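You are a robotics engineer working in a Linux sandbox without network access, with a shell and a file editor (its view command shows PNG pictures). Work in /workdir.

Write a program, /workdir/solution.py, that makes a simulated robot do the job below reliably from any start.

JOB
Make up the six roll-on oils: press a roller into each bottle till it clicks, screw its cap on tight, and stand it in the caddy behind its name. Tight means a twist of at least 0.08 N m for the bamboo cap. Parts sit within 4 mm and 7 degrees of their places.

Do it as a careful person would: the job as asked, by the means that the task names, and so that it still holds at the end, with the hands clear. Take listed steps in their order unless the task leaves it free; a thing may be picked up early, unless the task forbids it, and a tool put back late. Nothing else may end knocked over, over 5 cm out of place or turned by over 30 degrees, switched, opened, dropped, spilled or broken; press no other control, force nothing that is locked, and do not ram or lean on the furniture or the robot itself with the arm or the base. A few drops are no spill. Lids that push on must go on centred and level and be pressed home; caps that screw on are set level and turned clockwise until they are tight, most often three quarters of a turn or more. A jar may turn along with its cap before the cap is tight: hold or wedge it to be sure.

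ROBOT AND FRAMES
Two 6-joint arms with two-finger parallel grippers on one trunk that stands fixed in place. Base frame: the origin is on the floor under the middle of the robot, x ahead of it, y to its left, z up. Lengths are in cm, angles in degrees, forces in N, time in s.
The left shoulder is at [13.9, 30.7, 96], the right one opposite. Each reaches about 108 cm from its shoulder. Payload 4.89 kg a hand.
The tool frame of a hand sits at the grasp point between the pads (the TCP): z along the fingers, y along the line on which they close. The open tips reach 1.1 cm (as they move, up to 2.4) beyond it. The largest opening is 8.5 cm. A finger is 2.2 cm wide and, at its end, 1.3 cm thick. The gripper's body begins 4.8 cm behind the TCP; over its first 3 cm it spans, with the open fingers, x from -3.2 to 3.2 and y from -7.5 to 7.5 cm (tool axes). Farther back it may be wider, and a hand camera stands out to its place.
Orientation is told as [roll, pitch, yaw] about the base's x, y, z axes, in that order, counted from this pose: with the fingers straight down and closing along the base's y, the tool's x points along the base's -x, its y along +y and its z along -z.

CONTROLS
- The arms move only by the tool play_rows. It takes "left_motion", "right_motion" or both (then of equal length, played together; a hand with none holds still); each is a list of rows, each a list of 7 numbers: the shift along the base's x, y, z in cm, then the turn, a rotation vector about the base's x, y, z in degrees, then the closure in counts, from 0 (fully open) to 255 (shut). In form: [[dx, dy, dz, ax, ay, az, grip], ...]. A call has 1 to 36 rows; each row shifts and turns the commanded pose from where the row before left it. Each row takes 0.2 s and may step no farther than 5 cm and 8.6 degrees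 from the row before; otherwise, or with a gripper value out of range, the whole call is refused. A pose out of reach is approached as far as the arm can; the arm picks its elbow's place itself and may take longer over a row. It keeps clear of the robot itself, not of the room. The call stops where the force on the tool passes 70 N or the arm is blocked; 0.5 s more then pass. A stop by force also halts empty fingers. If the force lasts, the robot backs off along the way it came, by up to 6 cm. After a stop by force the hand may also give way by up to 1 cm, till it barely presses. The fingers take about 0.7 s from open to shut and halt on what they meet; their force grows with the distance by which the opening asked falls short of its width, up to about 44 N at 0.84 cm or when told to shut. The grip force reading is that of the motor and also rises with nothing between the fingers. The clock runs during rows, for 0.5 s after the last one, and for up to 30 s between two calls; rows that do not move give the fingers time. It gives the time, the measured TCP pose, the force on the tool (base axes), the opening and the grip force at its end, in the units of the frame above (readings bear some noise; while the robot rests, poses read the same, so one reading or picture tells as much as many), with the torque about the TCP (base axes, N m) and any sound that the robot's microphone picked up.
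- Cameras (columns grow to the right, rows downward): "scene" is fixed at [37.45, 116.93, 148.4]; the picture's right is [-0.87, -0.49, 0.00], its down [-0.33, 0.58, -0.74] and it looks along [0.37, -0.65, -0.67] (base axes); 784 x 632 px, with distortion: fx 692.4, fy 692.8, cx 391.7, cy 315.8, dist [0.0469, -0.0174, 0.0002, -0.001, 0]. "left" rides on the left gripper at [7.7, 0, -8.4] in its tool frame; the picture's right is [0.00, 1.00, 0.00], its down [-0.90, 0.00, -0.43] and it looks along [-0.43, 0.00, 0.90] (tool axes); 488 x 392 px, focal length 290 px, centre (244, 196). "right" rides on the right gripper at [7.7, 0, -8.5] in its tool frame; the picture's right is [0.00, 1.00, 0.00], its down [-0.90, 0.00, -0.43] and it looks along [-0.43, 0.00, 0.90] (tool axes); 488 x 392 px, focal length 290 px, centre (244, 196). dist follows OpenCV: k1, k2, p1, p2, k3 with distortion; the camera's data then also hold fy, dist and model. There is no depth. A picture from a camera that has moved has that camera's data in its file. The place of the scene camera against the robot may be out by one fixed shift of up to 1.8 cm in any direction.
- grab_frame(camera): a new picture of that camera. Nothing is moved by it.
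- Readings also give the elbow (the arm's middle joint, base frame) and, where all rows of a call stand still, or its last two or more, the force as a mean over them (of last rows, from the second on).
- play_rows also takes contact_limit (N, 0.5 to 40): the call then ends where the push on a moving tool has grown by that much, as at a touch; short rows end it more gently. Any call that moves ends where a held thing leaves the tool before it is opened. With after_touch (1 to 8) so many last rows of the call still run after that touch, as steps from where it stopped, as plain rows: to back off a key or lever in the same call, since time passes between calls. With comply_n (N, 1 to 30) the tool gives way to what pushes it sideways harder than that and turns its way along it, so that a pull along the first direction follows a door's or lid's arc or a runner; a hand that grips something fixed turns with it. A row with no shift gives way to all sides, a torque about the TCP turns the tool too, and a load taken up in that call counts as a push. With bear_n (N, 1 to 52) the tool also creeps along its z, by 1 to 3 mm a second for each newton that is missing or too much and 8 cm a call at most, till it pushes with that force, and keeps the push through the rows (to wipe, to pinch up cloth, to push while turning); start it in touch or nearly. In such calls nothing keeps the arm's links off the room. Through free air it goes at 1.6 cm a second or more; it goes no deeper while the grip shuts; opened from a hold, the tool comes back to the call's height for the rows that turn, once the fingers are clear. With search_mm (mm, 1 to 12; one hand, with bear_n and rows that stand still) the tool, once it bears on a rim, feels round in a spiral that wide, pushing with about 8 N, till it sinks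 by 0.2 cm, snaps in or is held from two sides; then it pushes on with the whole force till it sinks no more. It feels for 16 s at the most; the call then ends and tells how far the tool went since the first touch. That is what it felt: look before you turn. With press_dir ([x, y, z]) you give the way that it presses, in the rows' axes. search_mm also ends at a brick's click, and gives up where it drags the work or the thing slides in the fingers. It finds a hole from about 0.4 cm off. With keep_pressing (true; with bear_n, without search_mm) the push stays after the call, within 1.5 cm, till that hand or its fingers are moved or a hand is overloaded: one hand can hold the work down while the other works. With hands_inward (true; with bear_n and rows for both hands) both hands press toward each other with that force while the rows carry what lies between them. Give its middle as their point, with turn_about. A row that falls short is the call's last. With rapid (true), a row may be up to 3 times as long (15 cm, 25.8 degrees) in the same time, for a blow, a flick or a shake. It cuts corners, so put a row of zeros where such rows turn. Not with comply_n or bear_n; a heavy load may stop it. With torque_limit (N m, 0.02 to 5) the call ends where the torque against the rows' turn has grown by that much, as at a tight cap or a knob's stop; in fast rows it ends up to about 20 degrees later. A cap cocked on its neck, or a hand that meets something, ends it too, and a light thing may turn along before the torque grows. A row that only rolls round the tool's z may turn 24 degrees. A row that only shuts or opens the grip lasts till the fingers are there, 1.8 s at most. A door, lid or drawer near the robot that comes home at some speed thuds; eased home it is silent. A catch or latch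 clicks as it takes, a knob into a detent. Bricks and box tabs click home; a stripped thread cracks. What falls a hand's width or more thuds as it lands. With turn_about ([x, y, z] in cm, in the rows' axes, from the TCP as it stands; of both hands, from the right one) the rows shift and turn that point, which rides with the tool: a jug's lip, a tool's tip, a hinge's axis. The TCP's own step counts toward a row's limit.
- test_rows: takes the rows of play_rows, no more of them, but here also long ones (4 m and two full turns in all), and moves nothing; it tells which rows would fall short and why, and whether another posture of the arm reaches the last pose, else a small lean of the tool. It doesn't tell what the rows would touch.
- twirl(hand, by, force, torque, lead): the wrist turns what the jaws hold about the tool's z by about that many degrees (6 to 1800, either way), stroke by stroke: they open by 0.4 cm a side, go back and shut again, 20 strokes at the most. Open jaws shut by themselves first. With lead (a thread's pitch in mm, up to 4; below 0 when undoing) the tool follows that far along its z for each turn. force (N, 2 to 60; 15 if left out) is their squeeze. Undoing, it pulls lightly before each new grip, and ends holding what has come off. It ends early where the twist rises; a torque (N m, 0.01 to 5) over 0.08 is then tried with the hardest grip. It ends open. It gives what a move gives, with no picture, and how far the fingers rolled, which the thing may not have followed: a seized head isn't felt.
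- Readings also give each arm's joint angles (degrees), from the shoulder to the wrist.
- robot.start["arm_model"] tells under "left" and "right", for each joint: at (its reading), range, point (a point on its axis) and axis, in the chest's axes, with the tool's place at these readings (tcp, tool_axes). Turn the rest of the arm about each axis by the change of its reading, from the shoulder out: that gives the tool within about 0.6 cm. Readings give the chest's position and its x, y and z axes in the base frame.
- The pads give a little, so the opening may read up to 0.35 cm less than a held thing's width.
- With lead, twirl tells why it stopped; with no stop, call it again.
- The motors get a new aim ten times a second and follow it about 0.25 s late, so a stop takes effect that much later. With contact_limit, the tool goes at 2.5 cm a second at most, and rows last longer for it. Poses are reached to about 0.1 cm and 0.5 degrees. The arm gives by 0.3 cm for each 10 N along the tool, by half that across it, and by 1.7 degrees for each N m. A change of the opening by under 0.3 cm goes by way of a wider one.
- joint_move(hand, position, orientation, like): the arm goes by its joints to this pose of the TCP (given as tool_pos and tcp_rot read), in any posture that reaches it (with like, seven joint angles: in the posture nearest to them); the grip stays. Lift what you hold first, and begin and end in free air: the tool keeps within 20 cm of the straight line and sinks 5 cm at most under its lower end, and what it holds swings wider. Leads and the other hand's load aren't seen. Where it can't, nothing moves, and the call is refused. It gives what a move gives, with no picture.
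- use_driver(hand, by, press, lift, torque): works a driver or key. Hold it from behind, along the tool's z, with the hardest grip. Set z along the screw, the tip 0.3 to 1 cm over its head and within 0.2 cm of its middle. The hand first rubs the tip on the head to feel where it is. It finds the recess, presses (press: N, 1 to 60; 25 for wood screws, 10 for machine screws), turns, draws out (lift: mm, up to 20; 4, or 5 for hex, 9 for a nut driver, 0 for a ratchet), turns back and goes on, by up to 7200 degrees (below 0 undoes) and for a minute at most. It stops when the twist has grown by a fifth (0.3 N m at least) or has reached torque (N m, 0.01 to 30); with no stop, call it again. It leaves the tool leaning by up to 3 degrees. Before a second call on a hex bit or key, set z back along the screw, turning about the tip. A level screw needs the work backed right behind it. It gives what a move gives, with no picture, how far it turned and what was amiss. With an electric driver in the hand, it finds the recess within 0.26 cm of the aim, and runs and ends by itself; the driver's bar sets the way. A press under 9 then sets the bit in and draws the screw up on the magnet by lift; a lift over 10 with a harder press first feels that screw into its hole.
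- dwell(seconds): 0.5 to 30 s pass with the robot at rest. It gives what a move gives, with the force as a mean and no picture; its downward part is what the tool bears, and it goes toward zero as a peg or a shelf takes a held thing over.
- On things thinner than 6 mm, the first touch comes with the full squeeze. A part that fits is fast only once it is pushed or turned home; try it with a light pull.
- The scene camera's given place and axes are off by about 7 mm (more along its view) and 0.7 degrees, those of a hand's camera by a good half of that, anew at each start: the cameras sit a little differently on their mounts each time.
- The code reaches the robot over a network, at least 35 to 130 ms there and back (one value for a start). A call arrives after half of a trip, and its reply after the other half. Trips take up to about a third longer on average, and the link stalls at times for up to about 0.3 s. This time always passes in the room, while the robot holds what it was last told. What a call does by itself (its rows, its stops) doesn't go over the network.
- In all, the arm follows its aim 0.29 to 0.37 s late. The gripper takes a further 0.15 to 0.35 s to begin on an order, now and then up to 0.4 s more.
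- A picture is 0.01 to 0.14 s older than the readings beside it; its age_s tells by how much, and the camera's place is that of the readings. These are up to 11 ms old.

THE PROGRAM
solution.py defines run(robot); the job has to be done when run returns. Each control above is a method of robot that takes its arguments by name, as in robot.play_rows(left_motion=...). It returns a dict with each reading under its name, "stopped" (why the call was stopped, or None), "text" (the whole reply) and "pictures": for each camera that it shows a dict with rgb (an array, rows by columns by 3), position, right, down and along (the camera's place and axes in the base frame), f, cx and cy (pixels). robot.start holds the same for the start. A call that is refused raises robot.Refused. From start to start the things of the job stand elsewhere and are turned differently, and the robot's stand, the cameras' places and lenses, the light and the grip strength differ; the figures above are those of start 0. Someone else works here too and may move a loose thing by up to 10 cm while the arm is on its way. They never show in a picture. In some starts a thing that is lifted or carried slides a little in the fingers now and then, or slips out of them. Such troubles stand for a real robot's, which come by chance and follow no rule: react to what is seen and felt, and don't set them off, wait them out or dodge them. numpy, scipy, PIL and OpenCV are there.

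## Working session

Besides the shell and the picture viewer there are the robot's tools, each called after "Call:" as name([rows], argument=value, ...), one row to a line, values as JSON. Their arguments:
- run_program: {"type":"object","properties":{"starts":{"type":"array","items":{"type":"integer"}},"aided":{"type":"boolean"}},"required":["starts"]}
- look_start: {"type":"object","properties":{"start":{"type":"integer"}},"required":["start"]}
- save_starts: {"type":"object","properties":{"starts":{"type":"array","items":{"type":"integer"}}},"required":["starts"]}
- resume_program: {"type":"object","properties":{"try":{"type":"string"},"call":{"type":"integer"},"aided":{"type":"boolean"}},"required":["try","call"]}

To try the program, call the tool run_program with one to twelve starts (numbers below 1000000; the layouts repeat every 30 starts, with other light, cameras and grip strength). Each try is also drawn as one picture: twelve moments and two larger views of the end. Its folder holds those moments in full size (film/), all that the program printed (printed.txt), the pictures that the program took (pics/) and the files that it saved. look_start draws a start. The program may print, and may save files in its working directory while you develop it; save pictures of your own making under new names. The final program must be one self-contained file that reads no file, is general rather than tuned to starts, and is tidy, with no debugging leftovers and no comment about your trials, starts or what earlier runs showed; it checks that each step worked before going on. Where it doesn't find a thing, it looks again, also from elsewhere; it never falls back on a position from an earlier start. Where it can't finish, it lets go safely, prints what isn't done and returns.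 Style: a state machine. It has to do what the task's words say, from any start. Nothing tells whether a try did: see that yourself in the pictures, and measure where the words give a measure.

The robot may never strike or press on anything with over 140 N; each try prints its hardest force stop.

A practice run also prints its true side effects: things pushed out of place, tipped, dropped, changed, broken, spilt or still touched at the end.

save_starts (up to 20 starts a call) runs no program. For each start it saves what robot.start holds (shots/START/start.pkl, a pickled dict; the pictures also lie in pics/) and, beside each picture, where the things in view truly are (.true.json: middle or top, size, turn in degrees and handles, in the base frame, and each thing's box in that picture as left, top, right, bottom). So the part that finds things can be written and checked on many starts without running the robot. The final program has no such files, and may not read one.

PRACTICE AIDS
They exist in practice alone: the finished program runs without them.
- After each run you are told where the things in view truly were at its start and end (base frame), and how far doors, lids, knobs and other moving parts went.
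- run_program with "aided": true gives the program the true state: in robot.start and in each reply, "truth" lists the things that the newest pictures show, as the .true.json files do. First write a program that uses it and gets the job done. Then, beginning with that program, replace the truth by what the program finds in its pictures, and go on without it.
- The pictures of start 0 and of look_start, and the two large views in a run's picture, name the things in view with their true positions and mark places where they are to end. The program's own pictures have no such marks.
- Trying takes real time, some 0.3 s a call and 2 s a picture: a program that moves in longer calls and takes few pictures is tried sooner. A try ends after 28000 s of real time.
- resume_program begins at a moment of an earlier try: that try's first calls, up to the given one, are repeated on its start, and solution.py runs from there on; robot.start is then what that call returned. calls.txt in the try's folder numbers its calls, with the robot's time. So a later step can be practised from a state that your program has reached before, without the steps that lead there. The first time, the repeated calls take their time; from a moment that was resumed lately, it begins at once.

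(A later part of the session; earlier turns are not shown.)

```bash
cd /workdir && cat src/e_job.py
```

```text
# --------------------------------------------------------------------------------------------- job

State = Enum("State", "PREPARE SURVEY GAUGE CHOOSE INSPECT MAKE_ROOM NUDGE TIDY CLAMP PRESS_ROLLER SEAT_CAP "
                      "SCREW_CAP STOW RECOVER FINISH")
Stage = IntEnum("Stage", "BARE ROLLER_IN CAP_ON TIGHT")

# Where the camera is aimed in a survey, and the yaw of the hand. The turned views serve its calibration.
SURVEY = ([(72, y, 0) for y in range(8, 99, 18)] + [(90, y, 0) for y in range(100, 11, -22)]
          + [(90, 42, -90), (90, 60, 90), (88, 52, 150)])
MAX_SEARCHES, MAX_FAILURES, MAX_MISHAPS, MAX_STEPS = 3, 7, 30, 400

# A cap needs 0.08 N m. It has to bear well more than that, under a squeeze that slips before the thread strips.
SURE_TORQUE, CAP_SQUEEZE, LEAST_GRIP = 0.13, 2.0, 19.0
CAP_OPENING, CAP_PITCH, STROKE, LEAST_TURN = 3.6, 0.3, 295.0, 400.0


class Job:
    """The states of the job. Each does one step, checks it and gives the next state."""

    def __init__(self, robot):
        self.hand, self.vise, self.scene = Hand(robot, "left"), Vise(robot), Scene()
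        self.mount = np.zeros(6)
        self.stages = dict.fromkeys(OILS, Stage.BARE)
        self.spot = None  # where the next bottle is to stand in the vise
        self.target = self.purpose = None  # the part to fetch next, and the state that it is wanted for
        self.searches = self.mishaps = 0
        self.setbacks = []  # the places at which a step has failed
        self.checked = False  # whether a survey has seen the caddy since the last oil went in

    # Looking and moving

    def room(self, level=None, without=None):
        """The room as the left hand finds it now."""
        things = [thing for thing in self.scene.things() if thing is not without]
        points = np.vstack([self.scene.obstacles(things), self.vise.surface()])
        return Room(self.scene.table if level is None else level, points)

    def travel(self, goal):
        least_x = self.scene.edge + EDGE_MARGIN if self.hand.load else -np.inf
        self.hand.follow(self.room().route(self.hand.pose, goal, self.hand.boxes(), least_x))

    def look(self, target, yaw, distance):
        self.travel(self.room().viewpoint(target, yaw, distance, self.hand.boxes()))
        if not self.hand.load:
            self.hand.set_jaws(WIDE_OPEN)
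        return self.hand.photograph()

    def views(self, shots):
        return [View(*shot, self.mount, self.scene.table) for shot in shots]

    def detect(self, views, area):
        """Bring the list of parts up to date, and note which bottles have a cap on."""
        scene = self.scene
        scene.parts = [part for part in scene.parts if not is_absent(part, views)]
        scene.detect(views, area, any(self.stages[colour] > Stage.BARE for colour in self.loose_colours()))
        for part in scene.parts:
            if part.kind == "bottle":
                self.stages[part.colour] = min(self.stages[part.colour], Stage.ROLLER_IN)
            elif part.kind == "oil" and self.stages[part.colour] == Stage.ROLLER_IN:
                self.stages[part.colour] = Stage.CAP_ON

    def grasp_for(self, part):
        return self.room(part.floor, part).grasp(part)

    def close_on(self, part, grasp):
        if grasp is None:
            raise Mishap(f"there is no room to take the {part.kind}")
        self.travel(grasp.pose)
        self.hand.set_jaws(grasp.opening)
        self.hand.approach(grasp.pose)
        self.hand.squeeze(part.kind)

    def lift(self, part):
        """Take up the part in the fingers. Near the table's edge it stays low till a fall would end on the table."""
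        self.hand.take_up(part)
        start = self.hand.pose.shifted(1.5 * Z)

        def worth(pose):
            inland = self.scene.inland[self.scene.cell(pose.position)]
            return min(inland, EDGE_MARGIN) - apart(pose.position, start.position) / 5

        end = max(self.room().slides(start, self.hand.boxes()), key=worth)
        if end is not start and self.hand.follow([start, end], 0.5, contact_limit=3):
            raise Mishap(f"the {part.kind} drags")

    def pick_target(self):
        self.close_on(self.target, self.grasp_for(self.target))
        self.scene.parts.remove(self.target)
        self.lift(self.target)

    def bring(self, spots, yaws=YAWS, tilts=(0,), onto=None):
        """Carry the load to above the best of these spots. Gives the pose in which it would rest there."""
        for tilt in tilts:
            if goal := self.room(without=onto).placing(self.hand.load, spots, yaws, tilt):
                self.travel(goal)
                return goal
        raise Mishap(f"there is no room to set the {self.hand.load.kind} down")

    def set_down(self, goal):
        """Lower the load onto the table and let go. Gives the part as it is left.

        A load that bears far too early has something under it, unless it did so at the last place too.
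        """
        slide = max(SMALL_SLIDE, self.hand.sag + 0.5)
        if self.hand.feel_down(goal, MAX_SLIDE + 0.4) > slide:
            raise Mishap(f"the {self.hand.load.kind} has slid in the fingers, or something is under it")
        part = self.hand.let_go()
        if part.tilt < 10:
            return standing(part.kind, np.r_[part.at(0)[:2], self.scene.table], part.colour)
        return replace(part, floor=self.scene.table)

    def open_spots(self):
        """Free places in the left hand's reach; first the roomy ones that are far from the edge and from setbacks."""
        spots, inland = self.scene.plane(0)[::8, ::8].reshape(-1, 3), self.scene.inland[::8, ::8].ravel()
        space = KDTree(np.vstack([self.room().points, *self.setbacks])[:, :2]).query(spots[:, :2])[0]
        calm = np.min([apart(spots, place) for place in self.setbacks], 0, initial=16)
        worth = np.minimum(space, 9) + np.minimum(inland, EDGE_MARGIN) + calm
        worth -= apart(spots, self.hand.pose.position) / 25
        free = (space > 3.5) & (inland > 2 * self.vise.INSET) & (apart(spots, ARM_BASE) < 82)
        return spots[free][np.argsort(-worth[free])]

    def put_aside(self):
        """Set the load down in the open, upright if the grip and the room allow it."""
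        goal = self.bring(self.open_spots(), tilts=resting_tilts(self.hand.load.axis))
        self.scene.parts.append(self.set_down(goal))

    # Deciding

    def loose_colours(self):
        return [colour for colour in OILS if colour not in self.scene.stowed]

    def failures(self, part):
        return sum(part.distance(place) < 1.5 for place in self.setbacks)

    def loose(self, *kinds):
        """The loose parts of these kinds that aren't given up; those near the caddy first, since it fills up."""
        parts = [part for part in self.scene.parts if part.kind in kinds and self.failures(part) < MAX_FAILURES]
        return sorted(parts, key=lambda part: (self.failures(part), self.scene.caddy.distance(part.middle)))

    def parts_are_missing(self):
        stages = [self.stages[colour] for colour in self.loose_colours()]
        return (len(self.loose("bottle", "oil")) < len(stages) - bool(self.scene.work)
                or len(self.loose("roller")) < sum(stage < Stage.ROLLER_IN for stage in stages)
                or len(self.loose("cap")) < sum(stage < Stage.CAP_ON for stage in stages))

    def can_finish(self, bottle):
        stage = self.stages[bottle.colour]
        return (stage >= Stage.ROLLER_IN or self.loose("roller")) and (stage >= Stage.CAP_ON or self.loose("cap"))

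    def gets_walled_in(self, part):
        """Whether a full caddy would bar the way to a part."""
        if self.scene.caddy.distance(part.middle) > 12:
            return False
        full = self.scene.obstacles([self.scene.in_hole(colour) for colour in OILS])
        return Room(part.floor, full).grasp(part) is None

    def find_spot(self, bottle):
        """Choose the freest place along the table's edge for the vise. Gives the parts that are in its way."""
        scene, boxes = self.scene, hand_boxes(self.vise.OPENING)
        rooms = {part: Room(scene.table, part.surface()) for part in scene.parts if part is not bottle}

        def gaps(spot):
            return {part: min(room.gap(self.vise.grip_pose(spot), boxes, 6.0), part.distance(spot) - 3.5)
                    for part, room in rooms.items()}

        columns = [scene.cell(np.array([0, y]))[1] for y in self.vise.SPAN]
        spots = [scene.plane(0)[np.argmax(scene.inland[:, column] > self.vise.INSET), column] for column in columns]
        spots = [spot for spot in spots if scene.inland[scene.cell(spot)] > self.vise.INSET]
        self.spot = max(spots, key=lambda spot: min(gaps(spot).values(), default=0)
                        - abs(spot[1] - self.vise.SPAN.mean()) / 10)
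        return [part for part, gap in gaps(self.spot).items() if gap < 0.8]

    def fetch(self, parts, purpose):
        """Go on with the first of these parts that the hand can get at, or else with the very first."""
        self.target, self.purpose = next(filter(self.grasp_for, parts), parts[0]), purpose
        return State.INSPECT

    # States

    def prepare(self):
        self.vise.unfold()
        return State.SURVEY

    def survey(self):
        """Look over the whole table; each further search does so from other places."""
        scene, (shift, twist) = self.scene, ((0, 0), (9, 50), (-5, -50))[self.searches % 3]
        shots = [self.look(np.array([x, y + shift, scene.table]), yaw or twist, 32) for x, y, yaw in SURVEY]
        if scene.caddy is None:
            self.mount, features = calibrate([picture for picture, _ in shots])
            scene.find_table(features)
            scene.find_card(features)
        views = self.views(shots)
        self.searches += 1
        if not scene.find_fixtures(views):
            return State.SURVEY if self.searches < MAX_SEARCHES else State.FINISH
        scene.stowed = [colour for colour in OILS
                        if self.stages[colour] == Stage.TIGHT and shows_cap(scene.in_hole(colour), views)]
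        self.checked = True
        self.detect(views, True)
        return State.CHOOSE if scene.gauged else State.GAUGE

    def gauge(self):
        """Touch the table. What the pictures had its height wrong by is how far the camera sits out along the tool."""
        spot = self.open_spots()[0]
        goal = Pose(spot + Z * tip_reach(0), attitude(arm_bearing(spot), 0))
        self.travel(goal)
        self.hand.set_jaws(0)
        rise = self.hand.feel_down(goal, 1.5)
        self.scene.shift_up(rise)
        self.mount[:3] -= rise * np.array([0.0, CAMERA_AXIS[0], CAMERA_AXIS[2]])
        self.scene.gauged = rise > -0.8
        return State.CHOOSE if self.scene.gauged else State.GAUGE

    def choose(self):
        if not self.loose_colours():
            return State.FINISH if self.checked else State.SURVEY
        if self.parts_are_missing() and self.searches < MAX_SEARCHES:
            return State.SURVEY
        return self.choose_for_work() if self.scene.work else self.choose_bottle()

    def choose_for_work(self):
        stage = self.stages[self.scene.work.colour]
        if not self.can_finish(self.scene.work):
            raise Mishap("a roller or a cap is missing")
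        if stage == Stage.BARE:
            return self.fetch(self.loose("roller"), State.PRESS_ROLLER)
        if stage == Stage.ROLLER_IN:
            return self.fetch(self.loose("cap"), State.SEAT_CAP)
        return State.SCREW_CAP if stage == Stage.CAP_ON else State.STOW

    def choose_bottle(self):
        """With the vise empty: first put the table in order, then go on with the most advanced bottle."""
        bottles = sorted(filter(self.can_finish, self.loose("bottle", "oil")),
                         key=lambda bottle: (self.failures(bottle) // 2, -self.stages[bottle.colour]))
        if not bottles:
            return State.FINISH
        parts = [part for part in self.scene.parts if self.failures(part) < 2]
        fallen = [part for part in parts if not part.upright and (self.grasp_for(part) or self.gets_walled_in(part))]
        if fallen:
            return self.fetch(fallen, State.CHOOSE)
        if hemmed := [part for part in parts if self.gets_walled_in(part) and self.grasp_for(part)]:
            return self.fetch(hemmed, State.TIDY)
        self.fetch(bottles, State.CLAMP)
        in_the_way = self.find_spot(self.target)
        return self.fetch(in_the_way, State.TIDY) if in_the_way else State.INSPECT

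    def inspect(self):
        """Look at the target closely from three sides, and at what is around it."""
        part, scene = self.target, self.scene
        straight = arm_bearing(part.middle)
        way = 1 if arm_posture(self.hand.pose)[1] < 0 else -1
        views = self.views([self.look(part.middle, straight + way * yaw, 22) for yaw in (-110, 0, 110)])
        scene.parts.remove(part)
        self.detect(views, apart(scene.grid, part.middle) < 12)
        alike = [found for found in scene.parts if found.kind == part.kind and part.distance(found.middle) < 1.5]
        self.target = min(alike, key=lambda found: apart(found.middle, part.middle), default=None)
        if self.target is None:
            self.searches = 0
            return State.CHOOSE
        if self.grasp_for(self.target) is None:
            return State.MAKE_ROOM
        return self.purpose if self.target.upright else State.TIDY

    def make_room(self):
        """The fingers can't get round the target. Move a neighbour aside, if that can help."""
        part, scene = self.target, self.scene
        self.setbacks.append(part.middle)
        fixed = scene.obstacles([thing for thing in scene.things() if thing not in scene.parts])
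        near = [other for other in scene.parts if other is not part and part.distance(other.middle) < 8]
        if Room(part.floor, fixed).grasp(part) and any(map(self.grasp_for, near)):
            return self.fetch(sorted(near, key=lambda other: part.distance(other.middle)), State.TIDY)
        return State.NUDGE

    def nudge(self):
        """Roll the target a little way from what it lies against, or nearer to the arm."""
        nudging = self.room(self.target.floor, self.target).nudging(self.target)
        if nudging is None:
            raise Mishap(f"the hand can't get at the {self.target.kind}")
        start, stroke = nudging
        self.travel(start)
        self.hand.set_jaws(0)
        if abs(self.hand.feel_down(start, 1.2, force=2)) > 0.7:
            raise Mishap(f"the fingertips didn't find the {self.target.kind}")
        self.hand.play([np.r_[stroke / 10, 0, 0, 0]] * 10 + [STILL] * 2, bear_n=2, press_dir=[0, 0, -1])
        self.target.middle = self.target.middle + stroke / 2
        return State.CHOOSE

    def tidy(self):
        """Move a part that has fallen or is badly placed into the open."""
        self.pick_target()
        self.put_aside()
        return State.CHOOSE

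    def clamp(self):
        """Stand a bottle in the vise. The two hands close across each other, which tells its place both ways."""
        self.vise.stand_by(self.spot)
        self.pick_target()
        bottle = self.scene.work = self.set_down(self.bring([self.spot], self.vise.CROSS_YAWS))
        self.travel(self.hand.pose.shifted(Z * 12))
        self.scene.work = standing("oil", self.vise.clamp(bottle), bottle.colour)
        return State.CHOOSE

    def press_roller(self):
        hand, bottle = self.hand, self.scene.work
        self.pick_target()
        goal = self.bring([bottle.at(ROLLER_SEAT)], onto=bottle)
        hand.clicked = False
        hand.feel_down(goal, 1.5, force=8)
        if not hand.clicked:
            hand.feel_round(5, 10)
        if not hand.clicked:
            raise Mishap("the roller didn't click in")
        self.stages[bottle.colour] = Stage.ROLLER_IN
        hand.let_go()
        return State.CHOOSE

    def seat_cap(self):
        """Set a cap over the roller and onto the neck."""
        hand, bottle = self.hand, self.scene.work
        self.pick_target()
        goal = self.bring([bottle.at(CAP_SEAT)], onto=bottle)
        if not hand.insert([goal] * 2, 2.6, 0.7, 6):
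            raise Mishap("the cap doesn't go onto the neck")
        self.stages[bottle.colour] = Stage.CAP_ON
        hand.let_go()
        return State.CHOOSE

    def screw_cap(self):
        """Turn the cap stroke by stroke, centred on the bottle, till it has gone down its thread and is tight."""
        hand, cap = self.hand, cap_on(self.scene.work)
        first_yaw = arm_bearing(cap.middle) + STROKE / 2
        start = grasp_pose(cap, first_yaw, 0)
        self.travel(start)
        hand.set_jaws(CAP_OPENING)
        hand.approach(start)
        turned = twist = 0.0
        for _ in range(6):
            hand.settle(start.shifted(-Z * min(turned / 360 * CAP_PITCH, 0.6)))
            hand.squeeze("cap", CAP_SQUEEZE)
            if hand.read("gripper_force") < LEAST_GRIP:
                hand.squeeze("cap")
            if hand.spin(-STROKE, bear_n=4, torque_limit=SURE_TORQUE):
                hand.play([np.r_[0, 0, 0, 0, 0, -2.5]] * 10 + [STILL] * 3)
                twist = hand.read("wrist_torque")[2]
            stroke = first_yaw - unwound_angles(hand.pose)[2]
            turned, sunk = turned + stroke, start.position[2] - hand.pose.position[2]
            hand.set_jaws(CAP_OPENING)
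            if twist > SURE_TORQUE:
                break
            hand.spin(stroke)
        NOTE("screw", turned, twist, sunk)
        if twist < SURE_TORQUE or turned < LEAST_TURN or sunk < 0.3:
            self.take_cap_off()
            raise Mishap("the cap didn't take its thread")
        self.stages[self.scene.work.colour] = Stage.TIGHT
        return State.CHOOSE

    def take_cap_off(self):
        hand = self.hand
        for _ in range(3):
            hand.set_jaws(CAP_OPENING)
            hand.spin(arm_bearing(self.scene.work.middle) - STROKE / 2 - unwound_angles(hand.pose)[2])
            hand.squeeze("cap")
            hand.spin(STROKE, bear_n=2)
        hand.take_up(cap_on(self.scene.work))
        self.stages[self.scene.work.colour] = Stage.ROLLER_IN

    def stow(self):
        """Take the oil at the lean that its hole asks for, and stand it in the caddy."""
        hand, scene, oil = self.hand, self.scene, self.scene.work
        at_hole = self.grasp_for(scene.in_hole(oil.colour))
        if at_hole is None:
            raise Mishap("there is no room at the caddy")
        self.vise.release()
        grasps = self.room(without=oil).grasps(oil, self.vise.CROSS_YAWS, [at_hole.lean])
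        self.close_on(oil, best_of(grasps))
        self.scene.work = None
        self.lift(oil)
        name = scene.caddy.place(slot(oil.colour) * 0.6, NAME_ROW)
        shots = [self.look(name, arm_bearing(name), 24)]
        yaw = self.bring([scene.in_hole(oil.colour).at(0)]).angles[2]
        caddy, fit = fit_caddy(scene.caddy, self.views(shots + [hand.photograph()]), 0)
        NOTE("caddy", caddy, fit, scene.caddy)
        if fit < FAIR_FIT["caddy"] or apart(caddy.top, scene.caddy.top) > 1:
            raise Mishap("the caddy isn't where it was")
        scene.caddy = caddy
        goal = resting_pose(hand.load, scene.in_hole(oil.colour).at(0), yaw, 0)
        goals = [goal] + [goal.shifted(0.45 * heading(yaw + way)) for way in (0, 180, 60, 240, 120, 300)]
        if not hand.insert(goals, HOLE_DEPTH + MAX_SLIDE, HOLE_DEPTH - 0.6, 2):
            raise Mishap("the oil doesn't go into its hole")
        hand.let_go()
        scene.stowed.append(oil.colour)
        self.checked = False
        return State.CHOOSE

    def clear_hands(self):
        """Put what the left hand carries down elsewhere, raise the hand and take the vise away."""
        if self.hand.load:
            self.setbacks.append(self.hand.pose.position)
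            self.put_aside()
        self.hand.set_jaws(max(self.hand.opening, min(self.hand.opening + 1.0, 4.0)))
        self.travel(self.hand.pose.shifted(Z * max(0.0, self.scene.table + 18 - self.hand.pose.position[2])))
        self.vise.release()
        self.scene.work = None

    def recover(self):
        """Get both hands free and begin again from what a new survey shows."""
        self.mishaps += 1
        if self.mishaps > MAX_MISHAPS:
            return State.FINISH
        if self.target:
            self.setbacks.append(self.target.middle)
        self.clear_hands()
        self.scene.parts, self.searches, self.target = [], 0, None
        return State.SURVEY

    def finish(self):
        for _ in range(3):
            try:
                self.clear_hands()
                self.travel(Pose(np.array([self.scene.edge, 55.0, self.scene.table + 30]), DOWN))
                break
            except (Mishap, self.hand.robot.Refused) as trouble:
                print(f"The hands aren't clear yet: {trouble}.")
        left_to_do = ("roller, cap and caddy", "cap and caddy", "tightening and caddy", "caddy")
        for colour in self.loose_colours():
            print(f"Not done for the {colour} oil: {left_to_do[self.stages[colour] - 1]}.")
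        print(f"{len(self.scene.stowed)} of {len(OILS)} oils are made up and stand in the caddy.")


def run(robot):
    job, state = Job(robot), State.PREPARE
    for _ in range(MAX_STEPS):
        try:
            state = getattr(job, state.name.lower())()
        except (Mishap, robot.Refused) as trouble:
            print(f"{state.name}: {trouble}.")
            state = State.RECOVER
        if state is State.FINISH:
            break
    job.finish()
```

```bash
cd /workdir && cat src/b_vision.py; cat kin.py; cat x_slide.py x_drop2.py; cat sh.sh
```

```text
# ------------------------------------------------------------------------------------------ vision

# Mean and spread of red over green, green over blue and lightness: log ratios, counted from the table's.
COLOURS = {
    "table": ((0.0, 0.0, -0.1), (0.04, 0.04, 0.3)),
    "white": ((0.115, 0.115, -0.1), (0.05, 0.05, 0.45)),
    "wood": ((0.3, 0.56, -0.4), (0.07, 0.13, 0.6)),
    "walnut": ((0.48, 0.38, -0.9), (0.08, 0.08, 0.35)),
    "glass": ((0.23, 0.07, -1.5), (0.3, 0.18, 0.55)),
    "red": ((1.2, 0.18, -0.6), (0.25, 0.15, 0.5)),
    "orange": ((0.7, 1.0, -0.4), (0.14, 0.35, 0.6)),
    "yellow": ((0.3, 1.45, -0.4), (0.1, 0.33, 0.6)),
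    "green": ((-0.5, 0.72, -0.6), (0.2, 0.2, 0.6)),
    "blue": ((-0.35, -0.55, -0.6), (0.16, 0.18, 0.6)),
    "purple": ((0.52, -0.62, -0.4), (0.18, 0.18, 0.6)),
}

# How well an outline must fit to be believed, and how well an upright one must for no other pose to be tried.
FAIR_FIT = {"roller": 0.45, "cap": 0.4, "bottle": 0.26, "oil": 0.28, "caddy": 0.4}
SURE_FIT = {"roller": 0.76, "cap": 0.68, "bottle": 0.52, "oil": 0.55}


def camera_pose(picture, mount):
    """Place and axes of the hand camera, set right by the error of its mount."""
    u, _, v = np.linalg.svd(np.array([picture["right"], picture["down"], picture["along"]]).T)
    axes = u @ v
    return picture["position"] + axes @ mount[:3], axes @ Rotation.from_rotvec(mount[3:], degrees=True).as_matrix()


def camera_rays(picture, pixels):
    flat = (pixels + 0.5 - [picture["cx"], picture["cy"]]) / picture["f"]
    return np.concatenate([flat, np.ones_like(flat[..., :1])], -1)


def calibrate(pictures):
    """The mount error that makes matched features agree, and the places of these features."""
    sift, features = cv2.SIFT_create(contrastThreshold=0.02), []
    for picture in pictures:
        grey = cv2.cvtColor(picture["rgb"], cv2.COLOR_RGB2GRAY)
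        clear = np.full(grey.shape, 255, np.uint8)
        clear[235:, :160] = clear[235:, 328:] = clear[370:] = 0
        keys, descriptors = sift.detectAndCompute(grey, clear)
        if len(keys) > 1:
            features.append((picture, camera_rays(picture, np.array([key.pt for key in keys]) - 0.25), descriptors))
    pairs = [(i, j, features[i][1][best.queryIdx], features[j][1][best.trainIdx])
             for i, j in combinations(range(len(features)), 2)
             for best, second in cv2.BFMatcher().knnMatch(features[i][2], features[j][2], k=2)
             if best.distance < 0.75 * second.distance]
    if len(pairs) < 20:
        raise Mishap("the pictures show too little")
    first, second, ray_a, ray_b = map(np.array, zip(*pairs))

    def triangulate(mount):
        eyes, axes = map(np.array, zip(*[camera_pose(feature[0], mount) for feature in features]))
        a, b = np.einsum("nij,nj->ni", axes[first], ray_a), np.einsum("nij,nj->ni", axes[second], ray_b)
        base = eyes[second] - eyes[first]
        line_a = np.einsum("nij,ni->nj", axes[first], np.cross(base, b))
        line_b = np.einsum("nij,ni->nj", axes[second], np.cross(base, a))
        miss = (line_a * ray_a).sum(1) / np.sqrt((line_a ** 2 + line_b ** 2)[:, :2].sum(1)) * pictures[0]["f"]
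        normal = np.cross(a, b)
        depth = (np.cross(base, b) * normal).sum(1) / ((normal ** 2).sum(1) + 1e-12)
        return miss, depth, eyes[first] + depth[:, None] * a

    mount = np.zeros(6)
    miss, depth, _ = triangulate(mount)
    sound = (np.abs(miss) < 12) & (depth > 8) & (depth < 150)
    for scale in (3.0, 1.0, 0.4):
        mount = least_squares(lambda m: np.r_[triangulate(m)[0][sound], m / 2], mount,
                              loss="cauchy", f_scale=scale).x
    miss, _, points = triangulate(mount)
    return mount, points[sound & (np.abs(miss) < 1)]


def in_work_area(points):
    x, y = points[..., 0], points[..., 1]
    return (x > WORK_AREA[0]) & (x < WORK_AREA[1]) & (y > WORK_AREA[2]) & (y < WORK_AREA[3])


class View:
    """A picture of the hand camera as one map for each colour; NaN where the given shapes hide the scene."""

    def __init__(self, picture, shapes, mount, table):
        self.eye, self.axes = camera_pose(picture, mount)
        self.focal, self.centre = picture["f"], np.array([picture["cx"], picture["cy"]]) - 0.5
        height, width = picture["rgb"].shape[:2]
        hidden = np.zeros((height, width), np.uint8)
        for shape in shapes:
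            cv2.fillConvexPoly(hidden, cv2.convexHull(self.project(shape).astype(np.int32)), 1)
        hidden = cv2.dilate(hidden, np.ones((7, 7))) > 0
        rays = camera_rays(picture, np.stack(np.meshgrid(np.arange(width), np.arange(height)), -1)) @ self.axes.T
        ground = self.eye + rays * (table - self.eye[2]) / np.minimum(rays[..., 2:], -1e-3)
        tint = self.tint(picture["rgb"], in_work_area(ground) & ~hidden)
        cost = np.array([(((tint - mean) / spread) ** 2 + 2 * np.log(spread)).sum(-1)
                         for mean, spread in np.float32(list(COLOURS.values()))])
        cost[0, picture["rgb"].min(-1) > 245] = np.inf  # glare is never the table
        share = np.exp((cost.min(0) - cost) / 2)
        share /= share.sum(0)
        maps = dict(zip(COLOURS, share))
        wood = cv2.dilate(maps["wood"], cv2.getStructuringElement(cv2.MORPH_CROSS, (3, 3)))
        maps["cap"] = np.maximum(wood, ndimage.binary_erosion(ndimage.binary_fill_holes(wood > 0.5)))
        maps["roller"] = maps["white"]
        maps["oil"] = 1 - maps["table"]
        maps["bottle"] = maps["oil"] - maps["wood"] / 2
        maps["dark"] = sum(maps[name] for name in OILS + ("glass", "walnut"))
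        self.maps = {name: np.where(hidden, np.nan, values) for name, values in maps.items()}

    @staticmethod
    def tint(rgb, area):
        """The colour of each pixel against that of the table nearby, which is the bluest large surface."""
        red, green, blue = np.log(cv2.GaussianBlur(rgb.astype(np.float32), (0, 0), 0.7) + 6).transpose(2, 0, 1)
        values = np.dstack([red - green, green - blue, (red + green + blue) / 3])
        sample = values[area if area.any() else ~area]
        sample = sample[sample[:, 2] > np.median(sample[:, 2]) - 0.5]
        warmth = sample[:, 0] + sample[:, 1]
        table = np.median(sample[np.abs(warmth - np.percentile(warmth, 25)) < 0.1], 0)
        for limit, reach in ((0.1, 5), (0.06, 2)):
            tint = values - table
            bare = area & (np.abs(tint[..., :2]).max(-1) < limit) & (tint[..., 2] > -0.5)
            sums = np.dstack([values, np.ones_like(red)]) * bare[..., None]
            sums = cv2.resize(sums, None, fx=0.125, fy=0.125, interpolation=cv2.INTER_AREA)
            sums = cv2.resize(cv2.GaussianBlur(sums, (0, 0), reach), red.shape[::-1])
            table = (sums[..., :3] + 0.01 * table) / (sums[..., 3:] + 0.01)
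        return values - table

    def project(self, points):
        local = (points - self.eye) @ self.axes
        return local[..., :2] / np.maximum(local[..., 2:], 0.1) * self.focal + self.centre

    def sample(self, name, points):
        pixels = np.moveaxis(self.project(points)[..., ::-1], -1, 0)
        return ndimage.map_coordinates(self.maps[name], pixels, order=1, cval=np.nan)

    def sees(self, part):
        return np.isfinite(self.sample("table", part.surface())).mean() > 0.9

    def outline(self, pieces, name, blur):
        """How well the outline of these pieces follows the edge of a colour, from -1 to 1."""
        shapes = [self.project(piece) for piece in pieces]
        sigma = blur * self.focal / np.linalg.norm(pieces[0][0] - self.eye)
        every = np.vstack(shapes)
        low = np.maximum(every.min(0) - 2.5 * sigma, 0).astype(int)
        high = np.maximum(every.max(0) + 2.5 * sigma + 2, 0).astype(int)
        patch = self.maps[name][low[1]:high[1], low[0]:high[0]]
        if not patch.size:
            return 0.0
        mask = np.zeros((2 * patch.shape[0], 2 * patch.shape[1]), np.uint8)
        for shape in shapes:
            corners = np.round((shape - low + 0.25) * 32).astype(np.int32)
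            cv2.fillConvexPoly(mask, cv2.convexHull(corners), 255, cv2.LINE_8, 4)
        mask = cv2.resize(mask, patch.shape[::-1], interpolation=cv2.INTER_AREA).astype(np.float32)
        weight = mask - cv2.GaussianBlur(mask, (0, 0), sigma)
        return np.nansum(weight * (patch - 0.5)) / (np.abs(weight).sum() / 2 + 1)


def average(values, axis=None, least=1):
    """The mean of the values that aren't NaN; zero where there are too few."""
    count = np.isfinite(values).sum(axis)
    return np.nansum(values, axis) / np.maximum(count, 1) * (count >= least)


def vote(views, name, points, least=2):
    """The share of the views that show a colour at each point."""
    return average(np.array([view.sample(name, points) for view in views]), 0, least)


def is_absent(part, views):
    """Whether the views show the bare table where the part should hide it."""
    core = part.rings([(LENGTH[part.kind] * share, 0.3) for share in (0.35, 0.5, 0.65)], 6)
    return average(np.array([view.sample("table", core) for view in views]), least=12) > 0.4


def shows_cap(oil, views):
    return vote(views, "cap", oil.rings([(LENGTH["oil"] - 1.2, 0.4)], 6), 1).mean() > 0.5


def outline_score(part, views, blur):
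    pieces = part.pieces()
    outlines = [(pieces, part.kind)] + [(pieces[1:], "cap")] * (part.kind == "oil")
    return np.mean([view.outline(*outline, blur) for view in views for outline in outlines])


def fit_part(part, views, steps, levels, blur=0.25):
    """Shift and turn a part (steps in x, y, z, bearing and tilt) till its outline fits the views best."""
    def posed(pose):
        return replace(part, middle=pose[:3], axis=turn(Z, pose[3]) @ turn(Y, pose[4]) @ Z)

    start = [*part.middle, bearing(part.axis), part.tilt]
    pose, fit = climb(lambda pose: outline_score(posed(pose), views, blur), start, steps, levels)
    return posed(pose), fit


def best_fit(fits):
    return max(fits, key=lambda fit: fit[1])


def label_colour(part, views):
    """The colour of a bottle's label, or "" where none shows."""
    heights = np.linspace(2.2, 4.8, 4)
    points = part.rings([(height, RADIUS[part.kind]) for height in heights])
    normals = (points - np.repeat(part.at(heights), len(points) // len(heights), 0)) / RADIUS[part.kind]
    facing = np.array([np.maximum(normals @ unit(view.eye - part.middle), 0) ** 2 for view in views])
    shares = {colour: np.array([view.sample(colour, points) for view in views]) for colour in OILS}
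    colour = max(OILS, key=lambda name: np.nansum(shares[name] * facing))
    return colour if np.nansum(shares[colour] * facing) > 0.15 * facing[np.isfinite(shares[colour])].sum() else ""


def wooden_end_up(part, views):
    """A cap looks the same either way round but for its end faces, of which the top alone is wooden."""
    evidence = 0.0
    for view, (height, sign) in product(views, ((0, -1), (LENGTH[part.kind], 1))):
        facing = sign * part.axis @ unit(view.eye - part.at(height))
        if facing > 0.2:
            evidence += sign * facing * average(view.sample("wood", part.rings([(height, 0.4)], 8)) - 0.5)
    return part if evidence >= 0 else replace(part, axis=-part.axis)


def fit_caddy(caddy, views, free_height):
    """Lay the six name plates onto their colours. Gives the caddy and how well they fit."""
    half_long, half_wide = np.array(NAME_SIZE) / 2
    ends, sides = lattice((-1, 1), np.linspace(-0.6, 0.6, 4)), lattice(np.linspace(-1.9, 1.9, 5), (-1, 1))
    offsets = np.linspace(-0.88, 0.88, 18)
    along, across = np.array([np.vstack([ends * [half_long + offset, 1], sides * [1, half_wide + offset]])
                              for offset in offsets]).T

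    def posed(pose):
        return replace(caddy, top=pose[:3], yaw=pose[3])

    def borders(pose):
        plates = {colour: posed(pose).place(slot(colour) + along, NAME_ROW + across) for colour in OILS}
        return np.array([view.sample(colour, points) for view in views for colour, points in plates.items()])

    pose, fit = np.r_[caddy.top, caddy.yaw], 0.0
    for blur in (1.5, 0.35):
        weights = -np.sign(offsets) * np.exp(-(offsets / blur) ** 2) * np.minimum(np.abs(offsets), 0.3)
        weights /= weights[weights > 0].sum()
        seen = np.isfinite(borders(pose).sum(-1))
        pose, fit = climb(lambda p: average(borders(p)[seen] @ weights, least=30), pose,
                          np.array([0.3, 0.3, 0.15 * free_height, 1.2]) * blur, 4)
    return posed(pose), fit


class Scene:
    """What is known of the table and the things on it."""
    CELL = 0.25

    def __init__(self):
        spans = np.arange(*WORK_AREA[:2], self.CELL), np.arange(*WORK_AREA[2:], self.CELL)
        self.grid = lattice(*spans, [0.0]).reshape(len(spans[0]), len(spans[1]), 3)
        self.table, self.edge = USUAL_TABLE_HEIGHT, WORK_AREA[0]
        self.inland = np.zeros(self.grid.shape[:2])  # how far each cell is from the table's edge
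        self.card = np.zeros((0, 3))
        self.caddy = self.board = None
        self.gauged = False  # whether the table's height is known by touch
        self.parts = []  # the loose ones
        self.work = None  # the bottle in the vise, at the size that it has with its cap
        self.stowed = []  # the colours of the oils in the caddy

    def find_table(self, features):
        """The level that holds most features is the caddy's top, with its lettering."""
        heights = features[in_work_area(features), 2]
        level = max(heights, key=lambda height: (np.abs(heights - height) < 0.3).sum())
        self.table = np.median(heights[np.abs(heights - level) < 0.5]) - CADDY_SIZE[2]

    def find_card(self, features):
        """The face of the instruction card is the plane that holds most of the high features."""
        high = features[(features[:, 2] > self.table + 4) & (features[:, 1] > WORK_AREA[2])]
        if len(high) < 20:
            return
        terms = np.c_[high[:, 1:], np.ones(len(high))]
        triples = np.random.default_rng(0).integers(len(high), size=(200, 3))
        planes = [np.linalg.lstsq(terms[triple], high[triple, 0], rcond=None)[0] for triple in triples]
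        on = max((np.abs(terms @ plane - high[:, 0]) < 0.6 for plane in planes), key=np.sum)
        plane = np.linalg.lstsq(terms[on], high[on, 0], rcond=None)[0]
        left, right = np.percentile(high[on, 1], [1, 99])
        face = lattice(np.arange(left - 5, right + 5), np.arange(self.table, self.table + 34))
        self.card = np.c_[face @ plane[:2] + plane[2], face]

    def shift_up(self, rise):
        self.table, self.card = self.table + rise, self.card + Z * rise
        for block in filter(None, (self.caddy, self.board)):
            block.top = block.top + Z * rise
        self.parts = [replace(part, middle=part.middle + Z * rise, floor=part.floor + rise) for part in self.parts]

    def plane(self, height):
        return self.grid + np.multiply.outer(self.table + height, Z)

    def cell(self, point):
        index = np.round((point[:2] - self.grid[0, 0, :2]) / self.CELL).astype(int)
        return tuple(np.clip(index, 0, np.array(self.grid.shape[:2]) - 1))

    def largest_patch(self, votes, smooth):
        """The cells of the largest connected patch of high votes."""
        labels, count = ndimage.label(ndimage.gaussian_filter(votes, smooth / self.CELL) > 0.5)
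        return labels == 1 + np.argmax(np.bincount(labels.ravel())[1:]) if count else labels > 0

    def find_board(self, views):
        votes = vote(views, "wood", self.plane(BOARD_HEIGHT), 1)
        points = self.grid[self.largest_patch(ndimage.grey_opening(votes, 15), 0.3)][:, :2]
        if len(points) * self.CELL ** 2 < 40:
            return None
        middle, sides, yaw = cv2.minAreaRect(points.astype(np.float32))
        return Block(np.array([*middle, self.table + BOARD_HEIGHT]), yaw, (*sides, BOARD_HEIGHT))

    def guess_caddy(self, views):
        """The place and yaw at which the six name plates lie best on their colours."""
        points = self.plane(CADDY_SIZE[2])[::2, ::2]
        votes = {colour: ndimage.gaussian_filter(vote(views, colour, points, 1), 2.5) for colour in OILS}

        def match(yaw):
            caddy = Block(np.zeros(3), yaw, CADDY_SIZE)
            shifts = {colour: -caddy.place(slot(colour), NAME_ROW)[:2] / (2 * self.CELL) for colour in OILS}
            return sum(ndimage.shift(votes[colour], shifts[colour], order=1) for colour in OILS)

        yaw = max(range(0, 360, 2), key=lambda yaw: match(yaw).max())
        return Block(points.reshape(-1, 3)[match(yaw).argmax()], yaw, CADDY_SIZE)

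    def find_edges(self, views):
        """Lay straight lines along the table's near and right edges."""
        bare = self.largest_patch(vote(views, "table", self.plane(0), 1), 0.3)
        rows, columns = np.indices(bare.shape)
        near = np.polyval(siegelslopes(bare.argmax(0)), columns)
        right = np.polyval(siegelslopes(bare.argmax(1)), rows)
        top = (rows >= near) & (columns >= right)
        self.inland = ndimage.distance_transform_edt(np.pad(top, 1))[1:-1, 1:-1] * self.CELL
        self.edge = self.grid[top][:, 0].min()

    def find_fixtures(self, views):
        """Find the caddy, the board and the table's edges. Tells whether the caddy was found."""
        caddy, fit = fit_caddy(self.guess_caddy(views), views, not self.gauged)
        if fit < FAIR_FIT["caddy"]:
            return False
        self.caddy, self.table = caddy, caddy.top[2] - CADDY_SIZE[2]
        self.board = self.find_board(views)
        self.find_edges(views)
        return True

    def in_hole(self, colour):
        """An oil as it is to stand in the caddy."""
        oil = standing("oil", self.caddy.place(slot(colour), HOLE_ROW) - Z * HOLE_DEPTH, colour)
        return replace(oil, floor=self.caddy.top[2])

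    def things(self):
        return self.parts + [self.in_hole(colour) for colour in self.stowed] + [self.work] * bool(self.work)

    def obstacles(self, parts):
        """Points on the fixtures and on these parts."""
        return np.vstack([self.card] + [thing.surface() for thing in (self.caddy, self.board, *parts) if thing])

    def ground(self, point):
        """The height of what a part that shows at this point would rest on."""
        if self.caddy.covers(point) or point[2] > self.caddy.top[2]:
            return self.caddy.top[2]
        return self.board.top[2] if self.board and self.board.covers(point) else self.table

    def peaks(self, views, name, height, area):
        """The places at a height above the table where the views agree on a colour, the best first."""
        points, votes = self.plane(height), np.zeros(area.shape)
        votes[area] = vote(views, name, points[area]) - vote(views, "table", points[area])
        votes = ndimage.gaussian_filter(np.maximum(votes, 0), (0.3 if name == "roller" else 0.6) / self.CELL)
        tops = (votes == ndimage.maximum_filter(votes, 7)) & (votes > 0.25)
        return points[tops][np.argsort(-votes[tops])]

    def candidates(self, views, area, any_capped):
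        """Kinds of part, and the places at which they may be. An oil that is on the caddy shows by its cap."""
        from_caddy = self.caddy.distance(self.grid)
        from_board = self.board.distance(self.grid) if self.board else np.inf
        bottles = ("bottle", "oil") if any_capped else ("bottle",)
        yield bottles, self.peaks(views, "dark", 2.0, area & (from_caddy > 0.3))
        for height in (LENGTH["oil"] - 1.5, RADIUS["oil"]) if any_capped else ():
            yield ("oil",), self.peaks(views, "cap", CADDY_SIZE[2] + height, area & (from_caddy < 3))
        yield ("cap",), self.peaks(views, "cap", 1.5, area & (from_caddy > 0.3) & (from_board > 0.3))
        height = np.where(from_caddy < 0, CADDY_SIZE[2] + 0.6, np.where(from_board < 0, BOARD_HEIGHT + 0.6, 1.0))
        yield ("roller",), self.peaks(views, "roller", height, area)

    def fit_standing(self, kind, point, views):
        ground = self.ground(point)
        feet = [ground]
        if kind == "roller" and self.board and self.board.covers(point):
            feet.append(self.table + BOARD_HOLE_FLOOR)
        guesses = [replace(standing(kind, np.r_[point[:2], foot]), floor=ground) for foot in feet]
        rough, _ = best_fit(fit_part(part, views, (0.4, 0.4, 0, 0, 0), 2, 0.4) for part in guesses)
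        return fit_part(rough, views, (0.1, 0.1, 0, 0, 0), 3)

    def fit_fallen(self, kind, point, views):
        """A part may lie on its side or lean on something; a roller may also rest on its ball and its rim."""
        ground = self.ground(point)
        rests = [(90, RADIUS[kind])] + [(135, 0.9)] * (kind == "roller")
        shifts = np.linspace(-0.25, 0.25, 5) * LENGTH[kind]
        guesses = [Part(kind, np.r_[point[:2], ground + height] + heading(yaw) * shift,
                        turn(Z, yaw) @ turn(Y, tilt) @ Z, floor=ground)
                   for (tilt, height), yaw, shift in product(rests, range(0, 360, 15), shifts)]
        guesses.sort(key=lambda part: -outline_score(part, views[:2], 0.4))
        guesses = guesses[:4] + [replace(part, axis=part.axis * [-1, -1, 1]) for part in guesses[:2]]
        rough, _ = best_fit(fit_part(part, views, (0.3, 0.3, 0, 8, 0), 2) for part in guesses)
        lying, lying_fit = fit_part(rough, views, (0.1, 0.1, 0, 4, 0), 3)
        leaning, leaning_fit = fit_part(lying, views, (0.2, 0.2, 0.2, 4, 6), 3)
        return best_fit([(lying, lying_fit - 0.03), (leaning, leaning_fit - 0.13)])

    def best_views(self, part, views):
        """Up to four near views of a part; those with a known thing in the way are taken only to make up two."""
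        views = sorted((view for view in views if view.sees(part)), key=lambda view: apart(view.eye, part.middle))
        offsets = self.obstacles(self.things()) - part.middle
        free = []
        for view in views:
            sight = unit(view.eye - part.middle)
            ahead = offsets[offsets @ sight > 1.5]
            if np.linalg.norm(np.cross(ahead, sight), axis=1).min(initial=9) > RADIUS[part.kind]:
                free.append(view)
        return free[:4] if len(free) > 1 else (free + [view for view in views if view not in free])[:2]

    def identify(self, kinds, point, views):
        """The part of one of these kinds that the views show near a point, if they show one."""
        views = self.best_views(standing(kinds[0], np.r_[point[:2], self.ground(point)]), views)
        if len(views) < 2:
            return None
        part, fit = best_fit(self.fit_standing(kind, point, views) for kind in kinds)
        if part.kind == "roller" and fit < FAIR_FIT["roller"] - 0.1:
            return None
        if fit < SURE_FIT[part.kind]:
            part, fit = best_fit([(part, fit)] + [self.fit_fallen(kind, point, views) for kind in kinds])
        in_caddy = self.caddy.covers(part.middle, RADIUS[part.kind] - 0.5) and part.middle[2] < self.caddy.top[2]
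        if fit < FAIR_FIT[part.kind] or in_caddy or is_absent(part, views):
            return None
        if part.kind == "cap":
            return wooden_end_up(part, views)
        if part.kind == "roller":
            return part
        part.colour = label_colour(part, views)
        return part if part.colour else None

    def detect(self, views, area, any_capped):
        """Add the loose parts that the views show in an area to the known ones."""
        for kinds, points in self.candidates(views, area & (self.inland > 1.2), any_capped):
            for point in points:
                things = self.things()
                if any(thing.distance(point) < RADIUS[thing.kind] + 0.4 for thing in things):
                    continue
                part = self.identify(kinds, point, views)
                if part and not any(thing.overlaps(part) or thing.colour == part.colour != "" for thing in things):
                    self.parts.append(part)


import numpy as np, pickle
from scipy.spatial.transform import Rotation as Rot
R0=np.diag([-1.,1,-1])
def rpy(r,p,y): return Rot.from_euler('xyz',[r,p,y],degrees=True).as_matrix()@R0
def rot(ax,deg): return Rot.from_rotvec(np.asarray(ax,float)*np.radians(deg)).as_matrix()
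class Arm:
    def __init__(s,m,chest):
        s.idx=[i for i,a in enumerate(m['axis']) if np.linalg.norm(a)>.5]
        s.at=np.array(m['at'])[s.idx]; s.rng=np.array(m['range'])[s.idx]
        s.pt=np.array(m['point'])[s.idx]+chest; s.ax=np.array(m['axis'])[s.idx]
        s.ax/=np.linalg.norm(s.ax,axis=1)[:,None]
        s.tcp=np.array(m['tcp'])+chest; s.R=np.array(m['tool_axes']).T
    def fk(s,q):
        R=np.eye(3);t=np.zeros(3);P=[];A=[]
        for i in range(6):
            P.append(R@s.pt[i]+t);A.append(R@s.ax[i])
            Ri=rot(s.ax[i],q[i]-s.at[i]); t=t+R@(s.pt[i]-Ri@s.pt[i]); R=R@Ri
        return R@s.tcp+t,R@s.R,np.array(P),np.array(A)
    def ik(s,p,R,q0=None,n=60):
        q=np.array(s.at if q0 is None else q0,float)
        for _ in range(n):
            p1,R1,P,A=s.fk(q)
            e=np.r_[p-p1,20*Rot.from_matrix(R@R1.T).as_rotvec()]
            if np.linalg.norm(e)<.01: return q
            J=np.vstack([np.cross(A,p1-P).T,20*A.T])
            d=np.degrees(np.linalg.solve(J.T@J+.5*np.eye(6),J.T@e))
            q=np.clip(q+d*min(1,25/np.abs(d).max()),s.rng[:,0],s.rng[:,1])
        return None
if __name__=='__main__':
    d=pickle.load(open('shots/0/start.pkl','rb'))
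    L=Arm(d['arm_model']['left'],np.array([0,0,96.]));Rr=Arm(d['arm_model']['right'],np.array([0,0,96.]))
    np.set_printoptions(precision=1,suppress=True,linewidth=150)
    for p in [(70,20,76),(85,10,76),(91,27,76),(96,50,83),(98,50,83),(98,50,93),(99,35,83),(100,66,83),(100.5,61.5,76),(91.8,97.5,76),(83,97,76),(65,96,76)]:
        az=np.degrees(np.arctan2(p[1]-42,p[0]-6))
        for t in range(0,60,3):
            R=rot([0,0,1],az)@rot([0,1,0],-t)@R0
            q=L.ik(np.array(p),R)
            if q is not None: print(p,'r',round(np.hypot(p[0]-6,p[1]-42),1),'tilt',t,q);break
    print('right vise')
    for p in [(66,12,77.5),(66,25,77.5),(66,35,77.5),(66,45,77.5)]:
      for az in (0,30,45,60,90):
        for flip in (0,180):
          R=rot([0,0,1],az)@rot([0,1,0],-80)@R0@rot([0,0,1],flip)
          sols=[]
          rs=np.random.RandomState(0)
          for k in range(25):
            q=Rr.ik(np.array(p),R,Rr.at if k==0 else rs.uniform(Rr.rng[:,0],Rr.rng[:,1]),40)
            if q is not None and not any(np.abs(q-z).max()<2 for z in sols): sols.append(q)
          if flip==180: print(p,az,flip,sols)
MAX_MISHAPS = 14
_st = dict(rng=None, n=0, s=0.0)
_co = Job.close_on
def _co2(job, part, grasp):
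    r = job.hand.robot
    if _st['rng'] is None: _st['rng'] = np.random.default_rng(int(r.start['pictures']['scene']['rgb'].astype(int).sum()))
    rng = _st['rng']; _st['s'] = 0.0
    p, lo, hi = {'oil': (.35, 1.7, 4.4), 'bottle': (.15, 1.5, 3.3), 'cap': (.08, .3, .7), 'roller': (0, 0, 0)}[part.kind]
    if grasp and part.upright and _st['n'] < 3 and rng.random() < p:
        _st['n'] += 1; _st['s'] = s = rng.uniform(lo, hi)
        NOTE('STAGED SLIDE', part.kind, part.colour, s, 'lean', grasp.lean)
        grasp = Grasp(grasp.pose.shifted(Z * s), grasp.opening, grasp.lean)
        try: return _co(job, part, grasp)
        except Mishap as e:
            if "didn't close" in str(e) and job.hand.opening > 1.1: return
            raise
    return _co(job, part, grasp)
Job.close_on = _co2
_tu = Hand.take_up
def _tu2(h, part):
    s, _st['s'] = _st['s'], 0.0
    return _tu(h, replace(part, middle=part.middle + Z * s))
Hand.take_up = _tu2
MAX_MISHAPS = 10
_play = Hand.play
_st = dict(rng=None, drops=0, oil=0)
def _play2(s, rows, **options):
    s.robot.drop_at = None
    if s.load and not options and len(rows) > 6 and s.robot.state in ('clamp', 'stow', 'seat_cap', 'press_roller'):
        if _st['rng'] is None:
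            _st['rng'] = np.random.default_rng(int(s.robot.start['pictures']['scene']['rgb'].astype(int).sum()))
        rng = _st['rng']; kind = s.load.kind; end = s.pose.position + np.sum(rows, 0)[:3]
        k = None
        if kind == 'oil':
            if end[0] > 84 and s.pose.position[0] > 70 and _st['oil'] < 1 and rng.random() < .25:
                k = max(1, len(rows) - int(rng.integers(2, 5))); _st['oil'] += 1
        elif len(rows) > 10 and _st['drops'] < 2 and rng.random() < {'bottle': .04, 'cap': .04, 'roller': .25}[kind]:
            _st['drops'] += 1; k = int(rng.integers(2, min(len(rows) - 6, 11)))
        if k:
            s.robot.drop_at = (k, int(255 * (1 - (2 * RADIUS[kind] + .5) / 8.5)))
            NOTE('STAGED DROP', kind, s.load.colour, s.robot.drop_at, len(rows), s.pose.position, end)
    return _play(s, rows, **options)
Hand.play = _play2
Proxy.drop_at = None
_pr = Proxy.play_rows
def _pr2(s, **kw):
    if s.drop_at:
        k, c = s.drop_at; s.drop_at = None
        rows = kw['left_motion'][:k + 7]
        rows += [[0, 0, 0, 0, 0, 0, 255] for _ in range(k + 7 - len(rows))]
        for r in rows[k:k + 5]: r[6] = c
        kw['left_motion'] = rows + [[0, 0, 0, 0, 0, 0, 255]] * 4
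    return _pr(s, **kw)
Proxy.play_rows = _pr2
#!/bin/bash
sed -E 's/stopped in row/sir/; s/the force on the tool changed by as much as was asked.*/FORCE/; s/; the commanded pose is now the measured one//; s/array//g; s/np.float64//g' | cut -c1-${1:-200}
```

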